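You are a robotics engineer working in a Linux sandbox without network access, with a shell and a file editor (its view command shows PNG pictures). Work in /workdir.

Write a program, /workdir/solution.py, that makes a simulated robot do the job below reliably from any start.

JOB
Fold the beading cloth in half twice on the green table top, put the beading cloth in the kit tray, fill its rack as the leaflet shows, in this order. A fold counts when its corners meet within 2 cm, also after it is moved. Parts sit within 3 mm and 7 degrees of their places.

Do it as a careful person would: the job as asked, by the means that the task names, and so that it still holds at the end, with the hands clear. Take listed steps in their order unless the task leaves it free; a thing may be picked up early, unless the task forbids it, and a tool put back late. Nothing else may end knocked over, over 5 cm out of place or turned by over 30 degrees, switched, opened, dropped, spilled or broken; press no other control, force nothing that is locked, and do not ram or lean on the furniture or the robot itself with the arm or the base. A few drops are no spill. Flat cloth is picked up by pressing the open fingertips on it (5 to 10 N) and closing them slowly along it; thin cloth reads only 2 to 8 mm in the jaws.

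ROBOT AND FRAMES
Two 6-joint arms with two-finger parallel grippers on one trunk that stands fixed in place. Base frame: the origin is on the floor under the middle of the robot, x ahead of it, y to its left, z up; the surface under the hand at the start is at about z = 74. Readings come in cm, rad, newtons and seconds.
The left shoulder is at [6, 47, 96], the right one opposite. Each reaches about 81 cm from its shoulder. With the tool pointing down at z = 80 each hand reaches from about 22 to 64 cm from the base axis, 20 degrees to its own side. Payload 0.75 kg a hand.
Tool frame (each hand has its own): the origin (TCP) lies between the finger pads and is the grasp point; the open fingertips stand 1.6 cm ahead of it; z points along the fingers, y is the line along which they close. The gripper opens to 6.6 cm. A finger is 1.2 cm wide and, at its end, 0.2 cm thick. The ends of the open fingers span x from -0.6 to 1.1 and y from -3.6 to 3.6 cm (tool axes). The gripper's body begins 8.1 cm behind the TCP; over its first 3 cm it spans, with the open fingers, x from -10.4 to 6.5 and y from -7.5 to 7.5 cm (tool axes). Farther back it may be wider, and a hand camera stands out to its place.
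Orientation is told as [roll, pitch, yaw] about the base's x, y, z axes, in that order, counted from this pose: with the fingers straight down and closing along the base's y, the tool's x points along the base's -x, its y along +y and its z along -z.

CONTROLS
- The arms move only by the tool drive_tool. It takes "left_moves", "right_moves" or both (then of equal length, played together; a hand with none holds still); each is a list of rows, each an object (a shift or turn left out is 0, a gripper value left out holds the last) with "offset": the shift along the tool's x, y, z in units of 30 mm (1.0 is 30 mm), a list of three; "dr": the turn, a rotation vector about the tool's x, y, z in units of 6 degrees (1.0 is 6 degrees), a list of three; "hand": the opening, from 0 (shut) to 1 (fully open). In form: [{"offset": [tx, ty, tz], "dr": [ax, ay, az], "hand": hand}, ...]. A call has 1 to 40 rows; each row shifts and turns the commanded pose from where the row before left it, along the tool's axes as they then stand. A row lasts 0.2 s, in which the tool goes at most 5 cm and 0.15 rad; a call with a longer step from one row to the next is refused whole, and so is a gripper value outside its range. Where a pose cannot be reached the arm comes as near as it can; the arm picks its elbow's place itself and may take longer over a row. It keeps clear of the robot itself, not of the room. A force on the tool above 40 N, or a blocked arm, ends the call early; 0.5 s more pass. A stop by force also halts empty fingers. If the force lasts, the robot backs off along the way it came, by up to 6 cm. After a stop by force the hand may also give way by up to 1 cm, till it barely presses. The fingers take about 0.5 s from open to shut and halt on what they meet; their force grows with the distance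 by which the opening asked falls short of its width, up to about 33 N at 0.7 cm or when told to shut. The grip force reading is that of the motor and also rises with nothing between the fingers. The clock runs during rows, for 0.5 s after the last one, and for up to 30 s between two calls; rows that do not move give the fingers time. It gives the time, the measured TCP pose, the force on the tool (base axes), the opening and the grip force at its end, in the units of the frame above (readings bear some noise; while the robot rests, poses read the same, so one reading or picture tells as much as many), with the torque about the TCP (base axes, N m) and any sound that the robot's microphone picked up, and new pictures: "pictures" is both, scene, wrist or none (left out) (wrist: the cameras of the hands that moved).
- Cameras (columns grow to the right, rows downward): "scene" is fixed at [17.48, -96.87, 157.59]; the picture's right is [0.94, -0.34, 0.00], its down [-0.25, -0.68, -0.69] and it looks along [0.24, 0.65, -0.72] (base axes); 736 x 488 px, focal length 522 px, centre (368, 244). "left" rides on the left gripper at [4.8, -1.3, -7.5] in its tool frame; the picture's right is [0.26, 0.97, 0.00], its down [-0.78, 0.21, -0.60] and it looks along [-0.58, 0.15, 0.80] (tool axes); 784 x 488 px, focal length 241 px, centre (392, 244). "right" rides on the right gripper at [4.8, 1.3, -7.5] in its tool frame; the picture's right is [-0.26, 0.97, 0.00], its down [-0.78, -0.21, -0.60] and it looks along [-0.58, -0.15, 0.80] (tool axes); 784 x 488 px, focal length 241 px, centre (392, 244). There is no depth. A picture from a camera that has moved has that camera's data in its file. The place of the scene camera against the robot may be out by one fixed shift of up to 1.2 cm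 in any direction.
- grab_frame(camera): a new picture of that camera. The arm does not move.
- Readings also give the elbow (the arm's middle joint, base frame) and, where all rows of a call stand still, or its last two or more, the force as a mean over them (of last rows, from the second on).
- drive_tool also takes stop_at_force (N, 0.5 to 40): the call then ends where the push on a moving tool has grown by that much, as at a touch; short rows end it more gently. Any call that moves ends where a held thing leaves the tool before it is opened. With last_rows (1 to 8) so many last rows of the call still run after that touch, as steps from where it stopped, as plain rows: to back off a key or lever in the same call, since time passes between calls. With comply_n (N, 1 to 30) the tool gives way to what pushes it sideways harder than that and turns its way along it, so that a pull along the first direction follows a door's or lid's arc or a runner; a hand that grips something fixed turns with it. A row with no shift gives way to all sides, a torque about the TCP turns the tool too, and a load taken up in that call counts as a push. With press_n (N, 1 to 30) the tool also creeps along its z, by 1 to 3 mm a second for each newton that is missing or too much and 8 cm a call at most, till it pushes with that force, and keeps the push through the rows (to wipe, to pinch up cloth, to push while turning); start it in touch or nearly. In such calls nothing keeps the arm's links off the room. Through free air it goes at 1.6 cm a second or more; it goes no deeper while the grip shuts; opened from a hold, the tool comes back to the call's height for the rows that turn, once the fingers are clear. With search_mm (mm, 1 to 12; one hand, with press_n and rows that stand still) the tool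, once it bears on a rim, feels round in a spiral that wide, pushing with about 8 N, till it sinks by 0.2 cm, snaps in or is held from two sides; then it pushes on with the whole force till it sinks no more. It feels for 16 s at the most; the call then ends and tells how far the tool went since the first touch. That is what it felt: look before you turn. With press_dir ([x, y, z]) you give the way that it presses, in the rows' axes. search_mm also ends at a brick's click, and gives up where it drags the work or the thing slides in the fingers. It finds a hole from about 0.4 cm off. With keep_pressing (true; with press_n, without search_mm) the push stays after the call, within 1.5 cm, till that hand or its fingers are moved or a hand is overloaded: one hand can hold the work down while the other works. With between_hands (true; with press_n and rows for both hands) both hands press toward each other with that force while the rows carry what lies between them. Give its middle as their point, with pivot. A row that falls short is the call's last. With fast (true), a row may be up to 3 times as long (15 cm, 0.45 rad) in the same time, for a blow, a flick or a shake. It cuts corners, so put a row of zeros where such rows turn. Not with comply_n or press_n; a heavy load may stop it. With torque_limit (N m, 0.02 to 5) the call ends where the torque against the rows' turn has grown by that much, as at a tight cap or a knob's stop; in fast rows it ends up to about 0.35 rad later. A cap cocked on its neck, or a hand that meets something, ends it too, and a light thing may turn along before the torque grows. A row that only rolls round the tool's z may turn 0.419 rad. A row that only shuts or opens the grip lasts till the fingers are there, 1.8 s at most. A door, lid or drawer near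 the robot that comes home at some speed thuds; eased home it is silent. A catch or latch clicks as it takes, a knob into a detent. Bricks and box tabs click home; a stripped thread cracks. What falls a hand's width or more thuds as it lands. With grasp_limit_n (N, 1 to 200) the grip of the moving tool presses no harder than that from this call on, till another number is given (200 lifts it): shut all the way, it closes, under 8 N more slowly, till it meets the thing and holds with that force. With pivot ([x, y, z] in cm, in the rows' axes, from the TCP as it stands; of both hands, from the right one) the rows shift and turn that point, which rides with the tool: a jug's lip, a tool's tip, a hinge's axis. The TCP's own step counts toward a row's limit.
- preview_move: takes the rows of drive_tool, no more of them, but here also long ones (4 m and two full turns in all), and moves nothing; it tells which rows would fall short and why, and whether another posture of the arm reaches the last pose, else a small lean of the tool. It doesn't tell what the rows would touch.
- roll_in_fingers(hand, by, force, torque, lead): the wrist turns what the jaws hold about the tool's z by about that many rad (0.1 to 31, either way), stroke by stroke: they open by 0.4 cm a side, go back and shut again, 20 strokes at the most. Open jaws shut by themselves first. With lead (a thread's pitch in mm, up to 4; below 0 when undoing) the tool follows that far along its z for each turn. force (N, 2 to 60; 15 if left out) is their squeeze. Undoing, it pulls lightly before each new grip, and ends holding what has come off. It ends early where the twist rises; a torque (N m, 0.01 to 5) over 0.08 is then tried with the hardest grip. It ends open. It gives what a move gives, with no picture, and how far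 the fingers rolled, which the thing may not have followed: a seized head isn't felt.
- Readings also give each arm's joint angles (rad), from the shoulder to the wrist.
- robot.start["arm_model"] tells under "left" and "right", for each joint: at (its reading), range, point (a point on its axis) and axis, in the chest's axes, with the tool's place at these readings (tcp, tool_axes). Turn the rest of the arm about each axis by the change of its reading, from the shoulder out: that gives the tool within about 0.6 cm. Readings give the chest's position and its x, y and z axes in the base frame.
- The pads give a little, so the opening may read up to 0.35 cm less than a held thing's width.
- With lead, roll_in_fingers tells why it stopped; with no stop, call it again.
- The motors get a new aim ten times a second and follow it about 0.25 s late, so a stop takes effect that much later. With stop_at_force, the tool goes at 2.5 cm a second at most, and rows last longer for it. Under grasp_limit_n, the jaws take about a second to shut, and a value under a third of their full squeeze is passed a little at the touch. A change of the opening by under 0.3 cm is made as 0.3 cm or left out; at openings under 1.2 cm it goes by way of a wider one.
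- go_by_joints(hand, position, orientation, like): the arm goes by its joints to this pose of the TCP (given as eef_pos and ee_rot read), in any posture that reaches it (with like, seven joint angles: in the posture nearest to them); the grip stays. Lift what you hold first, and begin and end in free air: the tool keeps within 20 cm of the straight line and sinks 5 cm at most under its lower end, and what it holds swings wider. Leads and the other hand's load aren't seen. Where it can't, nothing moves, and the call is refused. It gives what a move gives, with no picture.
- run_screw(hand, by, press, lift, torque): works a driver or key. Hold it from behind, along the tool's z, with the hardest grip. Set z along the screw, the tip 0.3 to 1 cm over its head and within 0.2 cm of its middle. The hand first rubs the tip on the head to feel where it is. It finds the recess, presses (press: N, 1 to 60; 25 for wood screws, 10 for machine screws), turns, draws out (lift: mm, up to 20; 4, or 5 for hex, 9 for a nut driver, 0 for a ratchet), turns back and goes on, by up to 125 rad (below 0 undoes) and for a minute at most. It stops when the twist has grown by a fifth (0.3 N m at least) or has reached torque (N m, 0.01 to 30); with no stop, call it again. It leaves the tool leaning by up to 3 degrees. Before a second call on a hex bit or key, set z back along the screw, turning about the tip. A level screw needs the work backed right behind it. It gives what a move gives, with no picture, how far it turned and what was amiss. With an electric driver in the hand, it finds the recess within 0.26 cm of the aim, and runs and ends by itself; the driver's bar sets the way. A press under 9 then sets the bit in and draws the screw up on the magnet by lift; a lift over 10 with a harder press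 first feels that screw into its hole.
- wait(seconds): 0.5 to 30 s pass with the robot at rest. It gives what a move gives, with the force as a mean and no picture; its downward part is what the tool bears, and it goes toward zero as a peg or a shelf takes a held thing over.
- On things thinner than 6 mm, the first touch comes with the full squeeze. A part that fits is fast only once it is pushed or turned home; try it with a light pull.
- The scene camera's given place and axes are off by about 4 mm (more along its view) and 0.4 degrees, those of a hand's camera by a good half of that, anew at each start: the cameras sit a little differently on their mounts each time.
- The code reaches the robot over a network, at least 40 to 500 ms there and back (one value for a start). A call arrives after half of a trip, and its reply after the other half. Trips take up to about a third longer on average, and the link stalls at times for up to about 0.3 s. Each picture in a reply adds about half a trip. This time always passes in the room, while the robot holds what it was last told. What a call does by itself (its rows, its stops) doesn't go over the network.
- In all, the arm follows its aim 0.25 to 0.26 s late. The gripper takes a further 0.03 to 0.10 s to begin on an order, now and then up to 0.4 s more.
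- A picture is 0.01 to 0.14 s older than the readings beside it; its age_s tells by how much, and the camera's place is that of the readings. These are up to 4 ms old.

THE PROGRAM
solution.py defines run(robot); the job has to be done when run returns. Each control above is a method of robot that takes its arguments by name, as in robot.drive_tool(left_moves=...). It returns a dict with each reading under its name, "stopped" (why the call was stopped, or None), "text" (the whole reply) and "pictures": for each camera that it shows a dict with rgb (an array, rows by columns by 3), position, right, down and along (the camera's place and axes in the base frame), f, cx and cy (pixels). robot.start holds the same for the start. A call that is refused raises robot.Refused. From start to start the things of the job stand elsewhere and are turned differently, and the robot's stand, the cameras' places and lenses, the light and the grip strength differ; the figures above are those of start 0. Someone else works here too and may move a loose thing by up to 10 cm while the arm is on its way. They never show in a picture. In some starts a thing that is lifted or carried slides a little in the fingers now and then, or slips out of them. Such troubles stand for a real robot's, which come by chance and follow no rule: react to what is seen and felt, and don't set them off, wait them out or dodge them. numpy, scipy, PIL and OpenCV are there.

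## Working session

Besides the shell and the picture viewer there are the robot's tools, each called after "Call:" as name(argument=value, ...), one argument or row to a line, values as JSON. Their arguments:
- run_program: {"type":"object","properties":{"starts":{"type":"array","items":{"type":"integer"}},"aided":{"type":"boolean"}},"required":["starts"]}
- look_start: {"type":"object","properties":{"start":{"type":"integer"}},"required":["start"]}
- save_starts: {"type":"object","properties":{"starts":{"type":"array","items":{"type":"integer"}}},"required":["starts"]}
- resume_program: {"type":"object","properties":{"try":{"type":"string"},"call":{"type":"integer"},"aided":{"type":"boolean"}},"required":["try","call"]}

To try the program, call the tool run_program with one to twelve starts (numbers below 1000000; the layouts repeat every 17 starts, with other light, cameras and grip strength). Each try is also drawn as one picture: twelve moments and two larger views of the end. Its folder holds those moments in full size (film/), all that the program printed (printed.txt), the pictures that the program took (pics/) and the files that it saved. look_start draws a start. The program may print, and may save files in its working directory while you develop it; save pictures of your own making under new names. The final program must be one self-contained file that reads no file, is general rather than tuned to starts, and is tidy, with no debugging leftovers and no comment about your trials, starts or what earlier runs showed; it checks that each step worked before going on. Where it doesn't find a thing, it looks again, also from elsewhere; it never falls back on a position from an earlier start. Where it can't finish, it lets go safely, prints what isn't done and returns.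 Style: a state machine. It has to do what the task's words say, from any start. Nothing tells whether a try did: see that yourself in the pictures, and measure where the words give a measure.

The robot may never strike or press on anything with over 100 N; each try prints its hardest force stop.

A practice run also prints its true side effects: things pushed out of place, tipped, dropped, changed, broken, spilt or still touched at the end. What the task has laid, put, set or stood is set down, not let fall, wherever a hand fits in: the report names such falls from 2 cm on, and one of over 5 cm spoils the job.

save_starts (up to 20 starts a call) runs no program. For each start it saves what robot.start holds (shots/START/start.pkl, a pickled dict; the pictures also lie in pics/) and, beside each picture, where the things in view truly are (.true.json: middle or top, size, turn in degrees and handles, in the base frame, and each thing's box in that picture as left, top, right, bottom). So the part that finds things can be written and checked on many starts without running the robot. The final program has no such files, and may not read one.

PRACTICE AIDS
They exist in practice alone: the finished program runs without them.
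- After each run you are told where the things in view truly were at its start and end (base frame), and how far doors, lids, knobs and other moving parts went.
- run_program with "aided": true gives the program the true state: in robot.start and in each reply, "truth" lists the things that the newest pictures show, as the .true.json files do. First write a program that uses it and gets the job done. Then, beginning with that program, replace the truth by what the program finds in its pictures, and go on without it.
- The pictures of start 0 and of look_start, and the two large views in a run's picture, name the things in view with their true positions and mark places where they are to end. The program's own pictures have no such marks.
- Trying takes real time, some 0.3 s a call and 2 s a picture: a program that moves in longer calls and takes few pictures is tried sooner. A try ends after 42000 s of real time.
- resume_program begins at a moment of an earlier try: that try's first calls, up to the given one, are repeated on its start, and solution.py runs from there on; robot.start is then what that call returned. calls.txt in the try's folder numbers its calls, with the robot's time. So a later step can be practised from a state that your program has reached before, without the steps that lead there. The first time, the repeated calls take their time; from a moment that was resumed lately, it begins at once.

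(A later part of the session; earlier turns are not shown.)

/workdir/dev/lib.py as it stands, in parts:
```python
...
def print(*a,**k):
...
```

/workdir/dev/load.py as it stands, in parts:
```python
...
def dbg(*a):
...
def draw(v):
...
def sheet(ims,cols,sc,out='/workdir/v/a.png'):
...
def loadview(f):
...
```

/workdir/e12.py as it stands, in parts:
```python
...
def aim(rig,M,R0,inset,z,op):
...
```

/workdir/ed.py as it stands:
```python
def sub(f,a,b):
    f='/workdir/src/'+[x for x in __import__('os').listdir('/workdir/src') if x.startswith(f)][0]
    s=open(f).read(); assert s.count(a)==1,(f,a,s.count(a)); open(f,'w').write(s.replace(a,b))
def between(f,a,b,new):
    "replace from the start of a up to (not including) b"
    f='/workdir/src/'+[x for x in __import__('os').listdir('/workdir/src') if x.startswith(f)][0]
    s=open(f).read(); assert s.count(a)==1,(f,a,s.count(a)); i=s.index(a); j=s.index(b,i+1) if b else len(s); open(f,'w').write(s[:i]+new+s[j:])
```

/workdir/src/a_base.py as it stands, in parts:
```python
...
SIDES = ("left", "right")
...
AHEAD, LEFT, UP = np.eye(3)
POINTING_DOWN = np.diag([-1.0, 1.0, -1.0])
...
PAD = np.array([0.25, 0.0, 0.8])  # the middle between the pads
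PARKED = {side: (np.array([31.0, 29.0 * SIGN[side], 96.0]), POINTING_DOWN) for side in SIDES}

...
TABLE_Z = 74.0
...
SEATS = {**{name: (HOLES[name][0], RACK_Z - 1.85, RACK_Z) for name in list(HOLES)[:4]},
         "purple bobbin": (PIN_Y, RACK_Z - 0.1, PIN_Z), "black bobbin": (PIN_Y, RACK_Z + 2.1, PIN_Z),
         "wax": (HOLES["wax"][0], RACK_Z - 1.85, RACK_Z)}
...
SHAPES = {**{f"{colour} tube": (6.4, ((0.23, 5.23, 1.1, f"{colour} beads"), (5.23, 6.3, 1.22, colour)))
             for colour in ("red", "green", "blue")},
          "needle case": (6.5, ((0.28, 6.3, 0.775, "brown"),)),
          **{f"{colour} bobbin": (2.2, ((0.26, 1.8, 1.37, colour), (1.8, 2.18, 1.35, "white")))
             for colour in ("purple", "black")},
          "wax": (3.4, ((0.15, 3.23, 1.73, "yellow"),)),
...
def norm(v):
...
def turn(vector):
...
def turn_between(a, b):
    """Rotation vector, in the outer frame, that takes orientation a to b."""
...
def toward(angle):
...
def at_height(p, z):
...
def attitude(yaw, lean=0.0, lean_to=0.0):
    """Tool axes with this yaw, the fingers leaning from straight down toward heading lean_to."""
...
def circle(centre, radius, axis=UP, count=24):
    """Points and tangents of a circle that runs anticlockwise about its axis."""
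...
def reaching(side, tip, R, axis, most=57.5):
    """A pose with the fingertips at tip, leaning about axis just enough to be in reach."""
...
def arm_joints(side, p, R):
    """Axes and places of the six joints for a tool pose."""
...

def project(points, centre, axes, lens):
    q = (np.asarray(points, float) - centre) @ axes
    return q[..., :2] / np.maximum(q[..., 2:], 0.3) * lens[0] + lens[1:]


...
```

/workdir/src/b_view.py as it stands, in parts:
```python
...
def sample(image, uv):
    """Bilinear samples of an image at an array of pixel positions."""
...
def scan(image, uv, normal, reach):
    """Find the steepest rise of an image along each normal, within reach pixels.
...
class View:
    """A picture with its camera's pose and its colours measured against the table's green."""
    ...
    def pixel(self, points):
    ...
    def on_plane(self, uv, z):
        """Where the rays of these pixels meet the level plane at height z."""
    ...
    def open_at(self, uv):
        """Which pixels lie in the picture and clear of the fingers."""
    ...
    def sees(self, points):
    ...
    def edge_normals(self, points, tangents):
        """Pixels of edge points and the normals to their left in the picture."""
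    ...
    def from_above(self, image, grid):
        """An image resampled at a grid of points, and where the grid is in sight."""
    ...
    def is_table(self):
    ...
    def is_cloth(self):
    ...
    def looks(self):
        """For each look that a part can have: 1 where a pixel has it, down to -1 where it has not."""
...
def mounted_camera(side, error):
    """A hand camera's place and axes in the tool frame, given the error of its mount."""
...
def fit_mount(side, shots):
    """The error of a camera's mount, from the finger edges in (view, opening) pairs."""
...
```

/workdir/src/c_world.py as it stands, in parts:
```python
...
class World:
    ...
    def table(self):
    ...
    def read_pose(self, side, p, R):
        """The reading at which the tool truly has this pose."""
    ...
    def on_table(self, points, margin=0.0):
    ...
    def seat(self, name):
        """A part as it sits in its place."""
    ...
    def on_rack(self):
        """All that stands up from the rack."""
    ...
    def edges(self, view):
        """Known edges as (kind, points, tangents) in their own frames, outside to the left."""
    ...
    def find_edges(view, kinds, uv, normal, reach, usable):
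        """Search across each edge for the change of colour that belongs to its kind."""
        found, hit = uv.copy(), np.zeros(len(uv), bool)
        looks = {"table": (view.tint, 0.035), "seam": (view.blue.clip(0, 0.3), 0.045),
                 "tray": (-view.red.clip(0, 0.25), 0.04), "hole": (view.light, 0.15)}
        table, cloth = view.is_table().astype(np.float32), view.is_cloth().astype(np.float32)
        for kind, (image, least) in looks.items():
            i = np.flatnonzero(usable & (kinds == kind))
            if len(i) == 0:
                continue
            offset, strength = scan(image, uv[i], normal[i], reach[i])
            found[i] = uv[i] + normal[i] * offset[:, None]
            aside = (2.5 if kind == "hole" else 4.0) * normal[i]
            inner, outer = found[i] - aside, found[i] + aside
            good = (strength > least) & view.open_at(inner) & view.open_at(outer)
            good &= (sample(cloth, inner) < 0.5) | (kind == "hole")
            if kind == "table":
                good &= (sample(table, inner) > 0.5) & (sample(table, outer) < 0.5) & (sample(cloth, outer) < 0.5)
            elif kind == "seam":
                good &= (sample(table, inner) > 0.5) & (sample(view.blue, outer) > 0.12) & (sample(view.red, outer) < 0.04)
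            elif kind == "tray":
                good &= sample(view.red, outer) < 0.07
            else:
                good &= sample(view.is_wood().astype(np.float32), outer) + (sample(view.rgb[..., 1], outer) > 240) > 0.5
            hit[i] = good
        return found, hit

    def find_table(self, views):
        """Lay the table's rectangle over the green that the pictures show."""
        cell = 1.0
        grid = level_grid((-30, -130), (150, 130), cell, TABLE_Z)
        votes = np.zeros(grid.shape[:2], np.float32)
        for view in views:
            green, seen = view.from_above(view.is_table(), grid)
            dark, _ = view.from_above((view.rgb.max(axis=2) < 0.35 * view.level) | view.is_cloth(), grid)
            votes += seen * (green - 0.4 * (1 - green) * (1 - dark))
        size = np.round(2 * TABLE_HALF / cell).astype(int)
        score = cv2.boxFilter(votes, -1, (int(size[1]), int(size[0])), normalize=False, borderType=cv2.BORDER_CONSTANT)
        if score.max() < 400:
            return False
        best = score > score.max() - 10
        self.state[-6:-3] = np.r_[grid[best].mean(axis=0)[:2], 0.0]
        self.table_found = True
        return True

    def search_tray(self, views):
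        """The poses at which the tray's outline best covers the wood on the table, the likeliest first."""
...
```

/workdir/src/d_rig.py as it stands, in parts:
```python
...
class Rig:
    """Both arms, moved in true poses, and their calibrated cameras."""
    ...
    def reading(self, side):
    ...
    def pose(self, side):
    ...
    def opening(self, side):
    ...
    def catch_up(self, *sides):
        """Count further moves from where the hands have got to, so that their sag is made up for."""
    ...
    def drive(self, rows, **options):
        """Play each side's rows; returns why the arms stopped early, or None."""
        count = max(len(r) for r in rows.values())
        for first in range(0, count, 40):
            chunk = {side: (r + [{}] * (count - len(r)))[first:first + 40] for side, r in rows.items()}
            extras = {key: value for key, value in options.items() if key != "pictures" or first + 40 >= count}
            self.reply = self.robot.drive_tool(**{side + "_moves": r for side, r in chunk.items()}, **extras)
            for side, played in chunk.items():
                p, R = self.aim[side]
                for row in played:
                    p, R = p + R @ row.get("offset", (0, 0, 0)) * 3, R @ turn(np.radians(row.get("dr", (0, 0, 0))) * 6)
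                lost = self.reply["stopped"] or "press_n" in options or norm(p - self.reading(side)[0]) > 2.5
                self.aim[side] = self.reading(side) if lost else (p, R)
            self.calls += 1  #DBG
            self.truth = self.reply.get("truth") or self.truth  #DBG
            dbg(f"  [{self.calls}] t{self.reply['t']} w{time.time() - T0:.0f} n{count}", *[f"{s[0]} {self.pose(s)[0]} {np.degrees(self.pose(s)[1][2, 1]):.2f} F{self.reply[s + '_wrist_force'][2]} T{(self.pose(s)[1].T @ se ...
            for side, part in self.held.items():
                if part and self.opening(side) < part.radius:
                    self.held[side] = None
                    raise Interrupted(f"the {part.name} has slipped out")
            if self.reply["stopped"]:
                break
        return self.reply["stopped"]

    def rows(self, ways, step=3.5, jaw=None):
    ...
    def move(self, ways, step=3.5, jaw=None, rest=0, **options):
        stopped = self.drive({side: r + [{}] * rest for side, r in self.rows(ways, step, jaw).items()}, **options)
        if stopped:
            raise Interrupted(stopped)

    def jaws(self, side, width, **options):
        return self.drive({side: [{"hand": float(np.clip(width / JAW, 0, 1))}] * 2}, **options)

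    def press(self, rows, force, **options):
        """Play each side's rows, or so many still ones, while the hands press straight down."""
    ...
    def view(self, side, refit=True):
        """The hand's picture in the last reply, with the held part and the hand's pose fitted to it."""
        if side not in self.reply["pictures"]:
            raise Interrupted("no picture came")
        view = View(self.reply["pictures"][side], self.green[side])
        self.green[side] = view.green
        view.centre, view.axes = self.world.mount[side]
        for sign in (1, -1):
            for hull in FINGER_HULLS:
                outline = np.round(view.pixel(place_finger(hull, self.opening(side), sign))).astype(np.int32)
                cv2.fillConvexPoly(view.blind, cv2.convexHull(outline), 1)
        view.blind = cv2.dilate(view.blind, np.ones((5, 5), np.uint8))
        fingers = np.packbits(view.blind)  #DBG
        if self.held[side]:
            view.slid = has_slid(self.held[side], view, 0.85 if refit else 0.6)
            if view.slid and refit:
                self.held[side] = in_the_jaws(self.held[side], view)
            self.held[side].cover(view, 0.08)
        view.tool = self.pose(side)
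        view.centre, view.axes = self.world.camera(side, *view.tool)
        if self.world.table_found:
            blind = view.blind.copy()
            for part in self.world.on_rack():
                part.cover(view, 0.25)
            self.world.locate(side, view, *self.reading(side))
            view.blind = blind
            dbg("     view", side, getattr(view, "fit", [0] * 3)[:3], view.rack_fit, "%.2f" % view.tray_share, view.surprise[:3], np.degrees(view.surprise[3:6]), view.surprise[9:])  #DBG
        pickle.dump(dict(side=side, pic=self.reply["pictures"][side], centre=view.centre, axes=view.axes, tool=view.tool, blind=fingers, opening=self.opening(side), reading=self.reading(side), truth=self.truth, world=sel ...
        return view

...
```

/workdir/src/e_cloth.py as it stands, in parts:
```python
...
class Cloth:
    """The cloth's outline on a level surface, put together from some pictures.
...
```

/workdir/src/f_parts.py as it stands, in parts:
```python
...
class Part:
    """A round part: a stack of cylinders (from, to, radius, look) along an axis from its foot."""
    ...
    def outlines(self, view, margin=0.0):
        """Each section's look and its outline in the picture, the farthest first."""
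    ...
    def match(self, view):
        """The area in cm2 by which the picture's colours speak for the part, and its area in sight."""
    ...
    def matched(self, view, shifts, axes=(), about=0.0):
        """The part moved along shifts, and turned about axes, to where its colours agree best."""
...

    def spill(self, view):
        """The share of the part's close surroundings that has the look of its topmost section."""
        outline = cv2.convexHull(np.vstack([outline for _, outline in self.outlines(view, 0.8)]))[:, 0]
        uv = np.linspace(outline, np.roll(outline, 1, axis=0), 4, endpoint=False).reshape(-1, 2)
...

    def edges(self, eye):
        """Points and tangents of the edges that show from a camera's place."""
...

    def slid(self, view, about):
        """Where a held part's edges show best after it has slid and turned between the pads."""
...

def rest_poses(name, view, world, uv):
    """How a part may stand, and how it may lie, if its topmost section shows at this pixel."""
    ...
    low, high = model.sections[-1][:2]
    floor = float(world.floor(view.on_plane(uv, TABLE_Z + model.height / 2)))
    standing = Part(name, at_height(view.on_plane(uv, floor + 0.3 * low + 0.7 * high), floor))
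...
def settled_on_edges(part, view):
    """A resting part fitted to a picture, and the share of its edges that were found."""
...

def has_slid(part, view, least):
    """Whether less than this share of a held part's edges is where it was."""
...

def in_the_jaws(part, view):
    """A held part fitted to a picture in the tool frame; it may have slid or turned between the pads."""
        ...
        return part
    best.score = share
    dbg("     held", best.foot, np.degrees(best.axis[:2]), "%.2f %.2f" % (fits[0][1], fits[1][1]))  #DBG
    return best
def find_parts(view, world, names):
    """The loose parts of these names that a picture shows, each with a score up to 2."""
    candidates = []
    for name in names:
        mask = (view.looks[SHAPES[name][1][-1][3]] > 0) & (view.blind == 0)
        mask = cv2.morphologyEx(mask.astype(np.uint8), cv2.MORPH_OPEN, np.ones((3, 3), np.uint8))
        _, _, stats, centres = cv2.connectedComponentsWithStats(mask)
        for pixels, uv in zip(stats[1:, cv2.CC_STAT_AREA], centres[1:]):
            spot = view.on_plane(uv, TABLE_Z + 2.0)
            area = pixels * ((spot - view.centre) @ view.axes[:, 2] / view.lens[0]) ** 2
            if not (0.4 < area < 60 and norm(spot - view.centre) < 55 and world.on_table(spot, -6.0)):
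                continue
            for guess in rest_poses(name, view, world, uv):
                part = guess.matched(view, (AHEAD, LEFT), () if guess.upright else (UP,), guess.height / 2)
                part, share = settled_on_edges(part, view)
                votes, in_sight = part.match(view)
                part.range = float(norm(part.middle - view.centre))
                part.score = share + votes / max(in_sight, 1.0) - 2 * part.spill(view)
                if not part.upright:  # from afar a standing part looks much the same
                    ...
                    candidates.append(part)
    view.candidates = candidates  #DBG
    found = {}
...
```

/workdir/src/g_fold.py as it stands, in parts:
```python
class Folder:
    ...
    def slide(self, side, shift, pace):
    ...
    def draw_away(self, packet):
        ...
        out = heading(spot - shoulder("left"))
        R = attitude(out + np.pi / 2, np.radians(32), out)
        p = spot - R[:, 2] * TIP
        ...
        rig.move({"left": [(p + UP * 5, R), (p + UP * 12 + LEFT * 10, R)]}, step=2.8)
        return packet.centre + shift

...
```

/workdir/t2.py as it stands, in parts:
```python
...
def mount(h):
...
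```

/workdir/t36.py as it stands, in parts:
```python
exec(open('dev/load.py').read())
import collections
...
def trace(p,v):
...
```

```bash
cd /workdir && python3 - <<'E'
from ed import *
between('f','''def has_slid''','''def in_the_jaws''','')
sub('f','''    def slid(self, view, about):''','''    def trace(self, view):
        """The share of the topmost section's edges that a picture shows just where they are due."""
        points, tangents = self.edges(view.centre)
        top = ((points - self.foot) @ self.axis > self.sections[-1][0] - 0.01) & view.sees(points)
        if top.sum() < 3:
            return 0.0
        offset, strength = scan(view.rgb, *view.edge_normals(points[top], tangents[top]), 3)
        return float(((abs(offset) < 1.2) & (strength > 0.04 * view.level)).mean())

    def slid(self, view, about):''')
sub('f','''    best.score = share
''','''    best.score = best.trace(view)
''')
sub('d','''        if self.held[side]:
            view.slid = has_slid(self.held[side], view, 0.85 if refit else 0.6)
''','''        if self.held[side]:
            view.slid = not self.held[side].trace(view) > (0.85 if refit else 0.45) * self.held[side].score > 0
            dbg("     held?", "%.2f of %.2f" % (self.held[side].trace(view), self.held[side].score))  #DBG
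''')
E
cat > t37.py <<'E'
exec(open('dev/load.py').read())
ims=[]
for f in sys.argv[2:]:
    v=loadview('runs/'+f+'.pkl'); im=draw(v); im=np.ascontiguousarray(v.rgb.astype(np.uint8))
    W=v.W
    for p in W.on_rack()+[W.seat(sys.argv[1])]:
        for u in v.pixel(p.edges(v.centre)[0]): cv2.circle(im,tuple(np.round(u).astype(int).tolist()),1,(255,0,255),-1)
    ims.append(im[:330,130:650])
    print(W.tray,[(t['name'],t['centre']) for t in v.d['truth'] if 'wax' in t['name'] or 'tray' in t['name']])
sheet(ims,2,1.2)
E
ls runs/031_start108/v2[23]*right.pkl | tr '\n' ' '; OMP_NUM_THREADS=1 python3 t37.py wax 031_start104/v213_right 031_start104/v208_right
```

```text
runs/031_start108/v222_right.pkl runs/031_start108/v225_right.pkl runs/031_start108/v228_right.pkl runs/031_start108/v229_right.pkl runs/031_start108/v230_right.pkl runs/031_start108/v231_right.pkl runs/031_start108/v232_right.pkl runs/031_start108/v236_right.pkl Traceback (most recent call last):
  File "/workdir/t37.py", line 9, in <module>
    print(W.tray,[(t['name'],t['centre']) for t in v.d['truth'] if 'wax' in t['name'] or 'tray' in t['name']])
                             ~^^^^^^^^^^
KeyError: 'centre'
```

View /workdir/v/a.png

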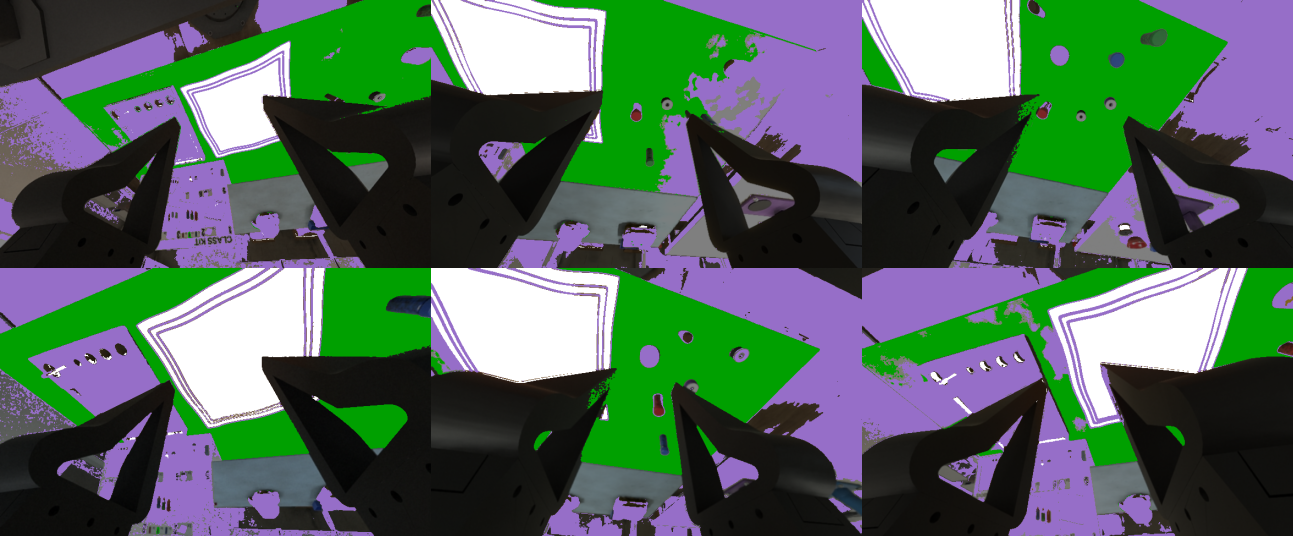

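```bash
cd /workdir && sed -i "s/print(W.tray,.*/print(W.tray,[{k:t[k] for k in t if k in('name','centre','top','turn','top_centre','yaw')} for t in v.d['truth'] if 'wax' in t['name'] or 'tray' in t['name']])/" t37.py && OMP_NUM_THREADS=1 python3 t37.py wax 031_start104/v213_right 031_start104/v208_right
```

```text
[ 24.87 -30.69   0.  ] [{'name': 'kit tray', 'top': [44.3, -31.0, 74.5], 'yaw': -92.0}, {'name': 'beeswax cake', 'centre': [27.5, -39.8, 76.3], 'yaw': 15.0}, {'name': 'kit tray', 'centre': [40.3, -30.8, 77.5], 'yaw': -92.0}]
[ 24.85 -30.66   0.  ] [{'name': 'kit tray', 'top': [45.0, -30.5, 74.5], 'yaw': -90.0}, {'name': 'beeswax cake', 'centre': [28.5, -40.0, 78.9], 'yaw': 17.0}, {'name': 'kit tray', 'centre': [41.0, -30.5, 77.5], 'yaw': -90.0}]
```

View /workdir/v/a.png

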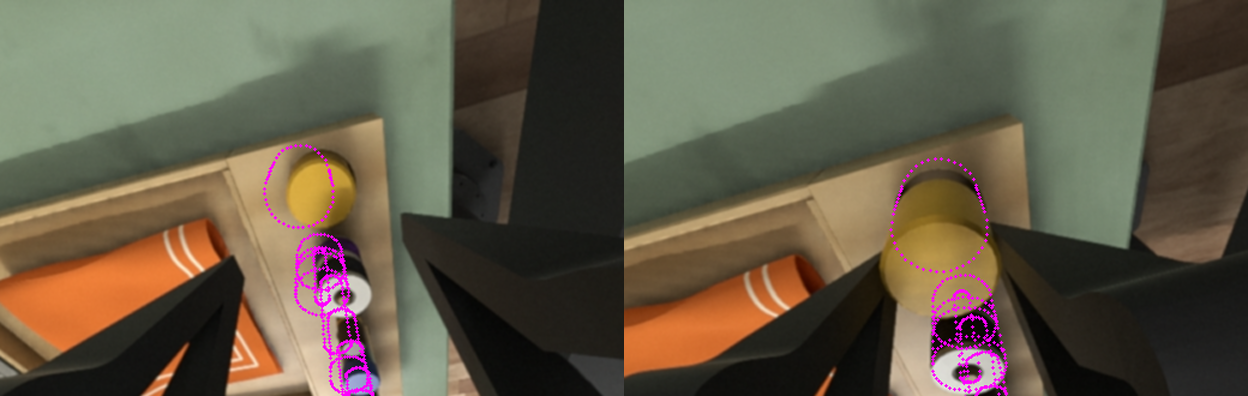

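```bash
cd /workdir && python3 - <<'E'
from ed import *
# wrist posture
sub('a','''def project(points''','''def wrist_is_easy(side, p, R):
    """Whether this tool pose keeps the wrist clear of its straight, singular posture and of its stops."""
    axes, _ = arm_joints(side, p, R)
    _, across, _, forearm, bend, _ = axes
    return forearm @ R[:, 2] < 0.93 and forearm @ R[:, 2] > -0.45 and bend @ across > -0.3 and bend @ R[:, 1] > -0.6


def project(points''')
sub('a','''PARKED = {''','''USUAL_POSTURE = [0.65, 0.3, 0.0, 1.4, 0.0, 1.45, 0.65]
PARKED = {''')
between('d','''            for side, played in chunk.items():''','''            self.calls += 1''','''            stopped = self.reply["stopped"]
            for side, played in chunk.items():
                p, R = self.aim[side]
                for row in played:
                    p, R = p + R @ row.get("offset", (0, 0, 0)) * 3, R @ turn(np.radians(row.get("dr", (0, 0, 0))) * 6)
                q, Q = self.reading(side)
                behind = max(norm(p - q), 15 * norm(turn_between(Q, R)))
                self.aim[side] = (q, Q) if stopped or "press_n" in options or behind > 2.5 else (p, R)
                if behind > 4.0 and "press_n" not in options:
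                    stopped = stopped or f"the {side} arm fell short"
                    dbg("SHORT", side, p - q, np.degrees(turn_between(Q, R)), self.reply[side + "_joint angles"], self.reply["text"][:300].replace("\\n", " "))  #DBG
''')
sub('d','''            if self.reply["stopped"]:
                break
        return self.reply["stopped"]
''','''            if stopped:
                break
        return stopped
''')
sub('d','''    def jaws(self''','''    def untangle(self, side):
        """Park an arm by its joints if its wrist has flipped over or is near a stop."""
        *_, roll, bend, twist = self.reply[side + "_joint angles"]
        if abs(roll) > 1.9 or bend < 0.3 or abs(twist) > 2.95:
            p, R = self.world.read_pose(side, *PARKED[side])
            angles = Rotation.from_matrix(R @ POINTING_DOWN).as_euler("xyz")
            self.reply = self.robot.go_by_joints(hand=side, position=p.tolist(), orientation=angles.tolist(), like=USUAL_POSTURE)
            self.catch_up(side)
            self.calls += 1; dbg("UNTANGLED", side, self.pose(side)[0], self.reply[side + "_joint angles"], self.reply["text"][:200].replace("\\n", " "))  #DBG

    def jaws(self''')
# draw_away
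between('g','''        R = attitude(out + np.pi / 2, np.radians(32), out)''','''        return packet.centre + shift''','''        p, R = reaching("left", spot, attitude(out + np.pi / 2, np.radians(16), out), toward(out + np.pi / 2), 55.0)
        rig.move({"left": [(p + UP * 12 + LEFT * 4, R, 0.0), (p + UP * 5, R), (p + UP * 2.2, R)],
                  "right": [(at_height(spot - LEFT * 24, 92.0), attitude(0))] * 3}, rest=1)
        rig.press({"left": 6}, 4)
        rig.press({"left": self.slide("left", shift, 1.0)}, 4)
        p, R = rig.pose("left")
        rig.move({"left": [(p + UP * 4, R), (p + UP * 14, attitude(0)), PARKED["left"]]}, step=2.8)
''')
# bobbin seeds
between('f','''    def spill(self, view):''','''    def edges(self, eye):''','''    def spill(self, view, look):
        """The share of the part's close surroundings that has this look too."""
        outline = cv2.convexHull(np.vstack([outline for _, outline in self.outlines(view, 0.8)]))[:, 0]
        uv = np.linspace(outline, np.roll(outline, 1, axis=0), 4, endpoint=False).reshape(-1, 2)
        weight = np.tile(norm(outline - np.roll(outline, 1, axis=0)), 4) * view.open_at(uv)
        return float((sample(view.looks[look], uv) > 0) @ weight / (weight.sum() + 1.0))

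''')
between('f','''def rest_poses''','''    floor = float''','''def patches(name, view, world):
    """(section, pixel) for each patch on the table that looks like one of a part's opaque sections."""
    sections = [section for section in SHAPES[name][1] if not section[3].endswith("beads")]
    by_top = cv2.dilate((view.looks[sections[-1][3]] > 0).astype(np.uint8), np.ones((15, 15), np.uint8))
    for section in sections:
        mask = by_top * (view.looks[section[3]] > 0) * (view.blind == 0)
        _, _, stats, centres = cv2.connectedComponentsWithStats(cv2.morphologyEx(mask, cv2.MORPH_OPEN, np.ones((3, 3), np.uint8)))
        for pixels, uv in zip(stats[1:, cv2.CC_STAT_AREA], centres[1:]):
            spot = view.on_plane(uv, TABLE_Z + 2.0)
            area = pixels * ((spot - view.centre) @ view.axes[:, 2] / view.lens[0]) ** 2
            if 0.4 < area < 60 and norm(spot - view.centre) < 55 and world.on_table(spot, -6.0):
                yield section, uv


def rest_poses(name, section, view, world, uv):
    """How a part may stand, and how it may lie, if this section of it shows at a pixel."""
    model = Part(name, np.zeros(3))
    low, high = section[:2]
''')
between('f','''    for name in names:
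        mask =''','''    view.candidates =''','''    for name in names:
        for section, uv in patches(name, view, world):
            for guess in rest_poses(name, section, view, world, uv):
                part = guess.matched(view, (AHEAD, LEFT), () if guess.upright else (UP,), guess.height / 2)
                part, share = settled_on_edges(part, view)
                votes, in_sight = part.match(view)
                part.range = float(norm(part.middle - view.centre))
                part.score = share + votes / max(in_sight, 1.0) - 2 * part.spill(view, section[3])
                if not part.upright:  # from afar a standing part looks much the same
                    part.score -= 0.2 + 0.03 * max(part.range - 22, 0.0)
                part.why = "%.2f %.1f/%.1f %.2f" % (share, votes, in_sight, part.spill(view, section[3]))  #DBG
                whole = view.sees(part.edges(view.centre)[0]).mean() > 0.6
                if whole and part.score > 0.7 and world.on_table(part.middle, 0.8):
                    candidates.append(part)
''')
E
cat t24.py | head -30; cat t25.py | head -20; python3 -c "
import json; print(json.dumps(json.load(open('/workdir/shots/2032/pics/000_left.true.json')))[:700])"
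```

```text
exec(open('dev/load.py').read()); exec(open('dev/data28.py').read())
S={}
def add(v,parts):
    lab=np.zeros(v.blind.shape,np.uint8); looks=[]
    for q in sorted(parts,key=lambda q:-norm(q.middle-v.centre)):
        if (q.middle-v.centre)@v.axes[:,2]<5: continue
        for look,o in q.outlines(v): looks.append(look); cv2.fillConvexPoly(lab,np.round(o).astype(np.int32),len(looks))
    F=np.dstack([v.red,v.blue,np.log((v.rgb.max(2)+10)/(v.level+10))])
    for k,look in enumerate(looks):
        m=cv2.erode((lab==k+1).astype(np.uint8),np.ones((3,3)))*(v.blind==0)>0
        if m.sum()>25: S.setdefault(look,[]).append(F[m][np.random.choice(m.sum(),40)])
    ring=(cv2.dilate((lab>0).astype(np.uint8),np.ones((31,31)))>cv2.dilate((lab>0).astype(np.uint8),np.ones((7,7))))&(v.blind==0)&~v.is_cloth()
    if ring.sum()>50: S.setdefault('around',[]).append(F[ring][np.random.choice(ring.sum(),200)])
for s,tag,n,v,p in closeups(('HOVER',)):
    add(v,[Part(n,p).fitted(v,[.5,.5,.05,.002,.002,.002],reaches=(10,7,5,3,2))[0]])
for s in (3,7,11,14,16,9):
    d=f'runs/028_start{s}'; P,tab=truth_parts(s)
    for k in [2]+re.findall(r'SURVEY \d (\d+)',open(d+'/log.txt').read()):
        v=loadview(f'{d}/v{int(k):03d}_left.pkl'); R=[Part(n,from_frame(v.W.table,at_height(p-tab,74))).fitted(v,[.5,.5,.02,.002,.002,.002]) for n,p in P.items()]
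        add(v,[q for q,sh in R if sh>0.3])
for k,L in S.items():
    a=np.vstack(L); print(f'{k:12s}',len(L),*[n+str(np.percentile(a[:,i],[2,10,50,90,98])) for i,n in enumerate('rbl')])
import matplotlib
exec(open('dev/load.py').read()); exec(open('dev/data28.py').read())
tot=[0,0,0]; sc={}; t0=time.time(); nv=0
for s in map(int,sys.argv[1:]):
    d=f'runs/028_start{s}'; P,tab=truth_parts(s); L=open(d+'/log.txt').read()
    for k in [2]+re.findall(r'(?:SURVEY \d|HOVER [a-z ]+) (\d+)',L):
        v=loadview(f'{d}/v{int(k):03d}_left.pkl'); F=find_parts(v,v.W,SHAPES); nv+=1
        for n,p in P.items():
            t=Part(n,from_frame(v.W.table,at_height(p-tab,74))); vis=v.sees(t.edges(v.centre)[0]).mean()
            if n in F:
                e=norm(F[n].middle-t.middle)
                if e<1.3 and F[n].upright: tot[0]+=1; sc.setdefault(n,[]).append(F[n].score)
                else: tot[1]+=1; print(s,k,'WRONG',n,F[n].middle,t.middle,F[n].upright,round(F[n].score,2),F[n].why,'vis %.2f'%vis,'rng %.0f'%F[n].range,[(round(c.score,2),c.why) for c in v.candidates if c.name==n and c.upright])
            elif vis>0.9 and norm(t.middle-v.centre)<38: tot[2]+=1; print(s,k,'MISS',n,'rng %.0f'%norm(t.middle-v.centre),[(c.name,round(c.score,2),c.why) for c in v.candidates if norm(c.middle-t.middle)<2 and c.upright])
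print(tot,(time.time()-t0)/nv,{n:np.percentile(a,[0,10,50]) for n,a in sc.items()})
{"time_s": 0.0, "things": [{"name": "beading cloth", "centre": [45.6, -4.1, 74.1], "corners": [[60.8, 12.6, 74.1], [28.5, 12.1, 74.1], [29.6, -20.2, 74.1], [61.9, -19.6, 74.1]], "top_z": 74.3, "own_corners": [[28.5, 12.1, 74.1], [29.6, -20.2, 74.1], [61.9, -19.6, 74.1], [60.8, 12.6, 74.1]], "lies_open": 1.0, "box": [0, 0, 318, 260]}, {"name": "green table top", "top": [54.5, -2.0, 74.0], "size": [119.0, 59.0], "yaw": -90.0}, {"name": "kit tray", "top": [50.0, -35.5, 74.5], "size": [22.6, 22.6], "yaw": -90.0}, {"name": "sample tube", "centre": [45.8, 21.4, 77.2], "size": [2.5, 2.4, 6.4], "yaw": 45.0, "tilt": 0, "foot_top_z": [74.0, 80.4], "box": [363, 185, 383, 220]}, {"name": "sample tube", 
```

```bash
cd /workdir && cat > t38.py <<'E'
exec(open('dev/load.py').read())
import json
class Fake:
    def __init__(s,st): s.start=st
os.chdir('/tmp'); tot=Counter(); t0=time.time()
for s in map(int,sys.argv[1:]):
    st=pickle.load(open(f'/workdir/shots/{s}/start.pkl','rb')); rig=Rig(Fake(st)); W=rig.world
    T=[t for k in('left','right','scene') for t in json.load(open(f'/workdir/shots/{s}/pics/000_{k}.true.json'))['things']]
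    for side in SIDES: W.mount[side]=mounted_camera(side,fit_mount(side,[(View(st['pictures'][side]),rig.opening(side))]))
    ok=W.find_table([View(st['pictures']['scene'])]+[rig.view(side) for side in SIDES]); V=[rig.view(side) for side in SIDES]
    tab=[t for t in T if t['name']=='green table top'][0]['top']; tr=np.array(tab[:2])+[-24.5,-33.5]
    P=W.search_tray(V); rank=[i for i,p in enumerate(P) if norm(p[:2]-tr)<3]
    c=Cloth(V,at_height(W.table,0)-AHEAD*8); cl=[t for t in T if t['name']=='beading cloth'][0]
    F=find_parts(V[0],W,SEATS); out=[]
    parts=[t for t in T if 'centre' in t and 'size' in t and max(t['size'])<7]
    for n,p in F.items():
        e=min(norm(np.array(t['centre'])-p.middle) for t in parts); good=e<2.2 and p.upright
        tot['good' if good else 'bad']+=1
        if not good: out.append(f'{n} e{e:.1f} up{p.upright} {p.score:.2f} r{p.range:.0f}')
    tot['tray%s'%rank[:1]]+=1
    if out or rank[:1]!=[0] or len(F)<3 or s in(2032,2021,14): print(s,ok,np.round(W.table[:2]-tab[:2],1),'tray',rank,len(P),'cloth',c.folds,round(c.area),'parts',len(F),out)
print(tot,time.time()-t0)
E
(OMP_NUM_THREADS=1 python3 t38.py $(seq 0 16) $(seq 2000 2010) > /tmp/a.txt 2>&1 &) ; OMP_NUM_THREADS=1 python3 t38.py $(seq 2011 2039); sleep 10; cat /tmp/a.txt
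```

```text
2015 True [ 1. -0.] tray [] 4 cloth 0 1056 parts 6 []
2016 True [ 1.7 -0.9] tray [0] 4 cloth None 739 parts 7 ['black bobbin e2.5 upTrue 1.42 r55']Traceback (most recent call last):
  File "/workdir/t38.py", line 11, in <module>
    tab=[t for t in T if t['name']=='green table top'][0]['top']; tr=np.array(tab[:2])+[-24.5,-33.5]
        ~~~~~~~~~~~~~~~~~~~~~~~~~~~~~~~~~~~~~~~~~~~~~~^^^
IndexError: list index out of range
```

```bash
cd /workdir && python3 - <<'E'
s=open('t38.py').read()
s=s.replace("tab=[t for t in T if t['name']=='green table top'][0]['top'];","tab={2:(49.5,3),16:(49.5,3),6:(59.5,3),10:(59.5,8),11:(59.5,-2),12:(49.5,-7),13:(54.5,8),14:(54.5,3)}.get(s%17,(54.5,-2));")
open('t38.py','w').write(s)
E
pkill -f t38.py; OMP_NUM_THREADS=1 python3 t38.py $(seq 0 16) $(seq 2000 2010) > /tmp/a.txt 2>&1 & cd /workdir; OMP_NUM_THREADS=1 python3 t38.py $(seq 2011 2039); wait; cat /tmp/a.txt
```

```text
2015 True [ 1. -0.] tray [] 4 cloth 0 1056 parts 6 []
2016 True [ 1.7 -0.9] tray [0] 4 cloth None 739 parts 7 ['black bobbin e2.5 upTrue 1.42 r55']
2021 True [0.3 0.2] tray [0] 4 cloth 0 844 parts 1 []
2024 True [ 0.6 -1.6] tray [0] 4 cloth 0 908 parts 5 ['black bobbin e2.4 upTrue 1.55 r51']
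2027 True [0.8 0.6] tray [3] 4 cloth 0 918 parts 7 []
2032 True [  0.3 -15.6] tray [] 4 cloth None 972 parts 3 []
2034 True [ 0.1 -1.4] tray [0] 4 cloth None 713 parts 2 []
Counter({'good': 165, 'tray[0]': 26, 'tray[]': 2, 'bad': 2, 'tray[3]': 1}) 60.76704287528992
6 True [-0.1 -0.2] tray [1] 4 cloth 0 950 parts 6 []
7 True [-0.3 -0.9] tray [] 4 cloth 0 997 parts 6 []
14 True [-0.3 -0.4] tray [0] 4 cloth 0 875 parts 7 []
Counter({'good': 171, 'tray[0]': 26, 'tray[1]': 1, 'tray[]': 1}) 55.88886380195618
```

```bash
cd /workdir && cat > t39.py <<'E'
exec(open('dev/load.py').read())
st=pickle.load(open(f'/workdir/shots/{sys.argv[1]}/start.pkl','rb')); ims=[]
for k in('scene','left','right'):
    v=View(st['pictures'][k]); im=cv2.resize(v.rgb.astype(np.uint8),(784,488)); m=(v.rgb*0.5).astype(np.uint8); m[v.is_table()]=(0,160,0)
    ims.append((im,cv2.resize(m,(784,488)))); print(k,v.green,v.level)
sheet([a for a,b in ims]+[b for a,b in ims],3,0.5)
E
OMP_NUM_THREADS=1 python3 t39.py 2032
```

```text
scene (-0.03825783729553223, -0.1576235294342041) 196.00875854492188
left (-0.08281898498535156, -0.21450281143188477) 232.91168212890625
right (-0.0502781867980957, -0.22634553909301758) 177.1761016845703
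```

View /workdir/v/a.png

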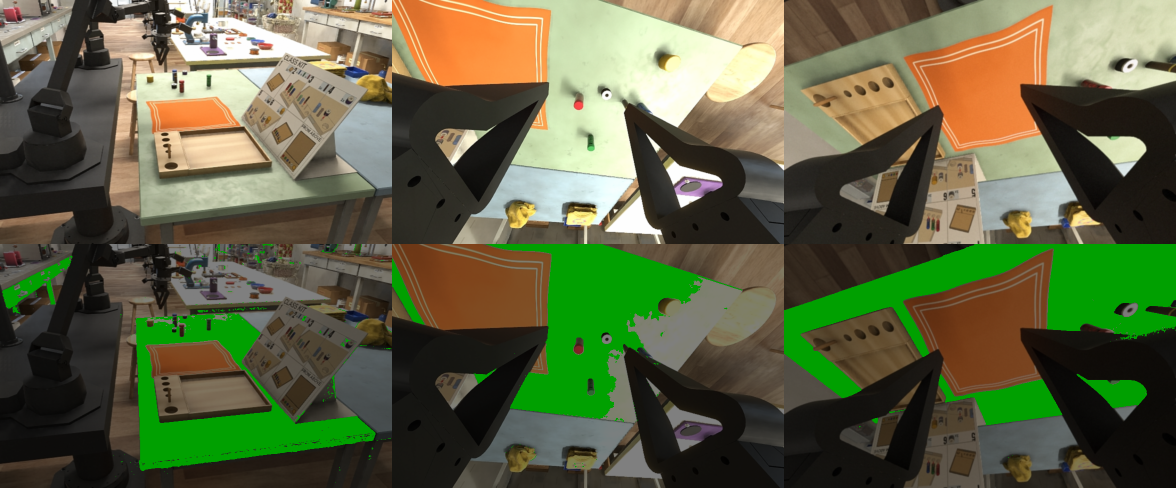

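```bash
cd /workdir && python3 - <<'E'
from ed import *
sub('c','''            dark, _ = view.from_above((view.rgb.max(axis=2) < 0.35 * view.level) | view.is_cloth(), grid)
            votes += seen * (green - 0.4 * (1 - green) * (1 - dark))
''','''            unclear = (view.rgb.max(axis=2) < 0.35 * view.level) | (view.rgb[..., 1] > 248) | view.is_cloth()
            votes += seen * (green - 0.4 * (1 - green) * (1 - view.from_above(unclear, grid)[0]))
''')
sub('c','''(sample(table, outer) < 0.5) & (sample(cloth, outer) < 0.5)
''','''(sample(table, outer) < 0.5) & (sample(cloth, outer) < 0.5)
                good &= sample(view.rgb[..., 1], outer) < 248
''')
E
OMP_NUM_THREADS=1 python3 t38.py 2032 2021 14 2008 2014 0 1 2; grep -n "wrist_is_easy\|untangle\|CHECK_RACK" src/*.py | cut -c1-120; sed -n '/def easiest/,/def width/p' src/h_handle.py
```

```text
2032 True [0.1 0.2] tray [0] 4 cloth 0 945 parts 3 []
2021 True [0.3 0.2] tray [0] 4 cloth 0 844 parts 1 []
14 True [-0.3 -0.4] tray [0] 4 cloth 0 875 parts 7 []
Counter({'good': 44, 'tray[0]': 8}) 19.065831899642944
src/a_base.py:190:def wrist_is_easy(side, p, R):
src/d_rig.py:99:    def untangle(self, side):
    def easiest(self, side, poses, opening, name):
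        """Of these poses, the one that suits the arm and leaves the hand room; None where none will do."""
        others = [part for part in self.known.values() if part.name != name] + self.world.on_rack()
        hand, rated = hand_points(opening), []
        for p, R in poses:
            twist = abs(wrap(heading(R[:, 1]) - np.pi / 2 - heading(p - shoulder(side))))
            if twist > 1.9 or stretch(side, p, R) > self.REACH or stretch(side, *self.raised(side, p, R)) > self.REACH + 1.5:
                continue
            points = p + hand @ R.T
            room = min([(points[:, 2] - self.world.floor(points)).min() + 1.3]
                       + [-part.depth_of(points).max() for part in others if norm(part.middle - p) < 18])
            if room > 0.1:
                rated.append((0.15 * twist + 1.5 * np.arccos(min(-R[2, 2], 1.0)) - min(room, 1.2), p, R))
        return min(rated, key=lambda item: item[0])[1:] if rated else None

    @staticmethod
    def width(part):
```

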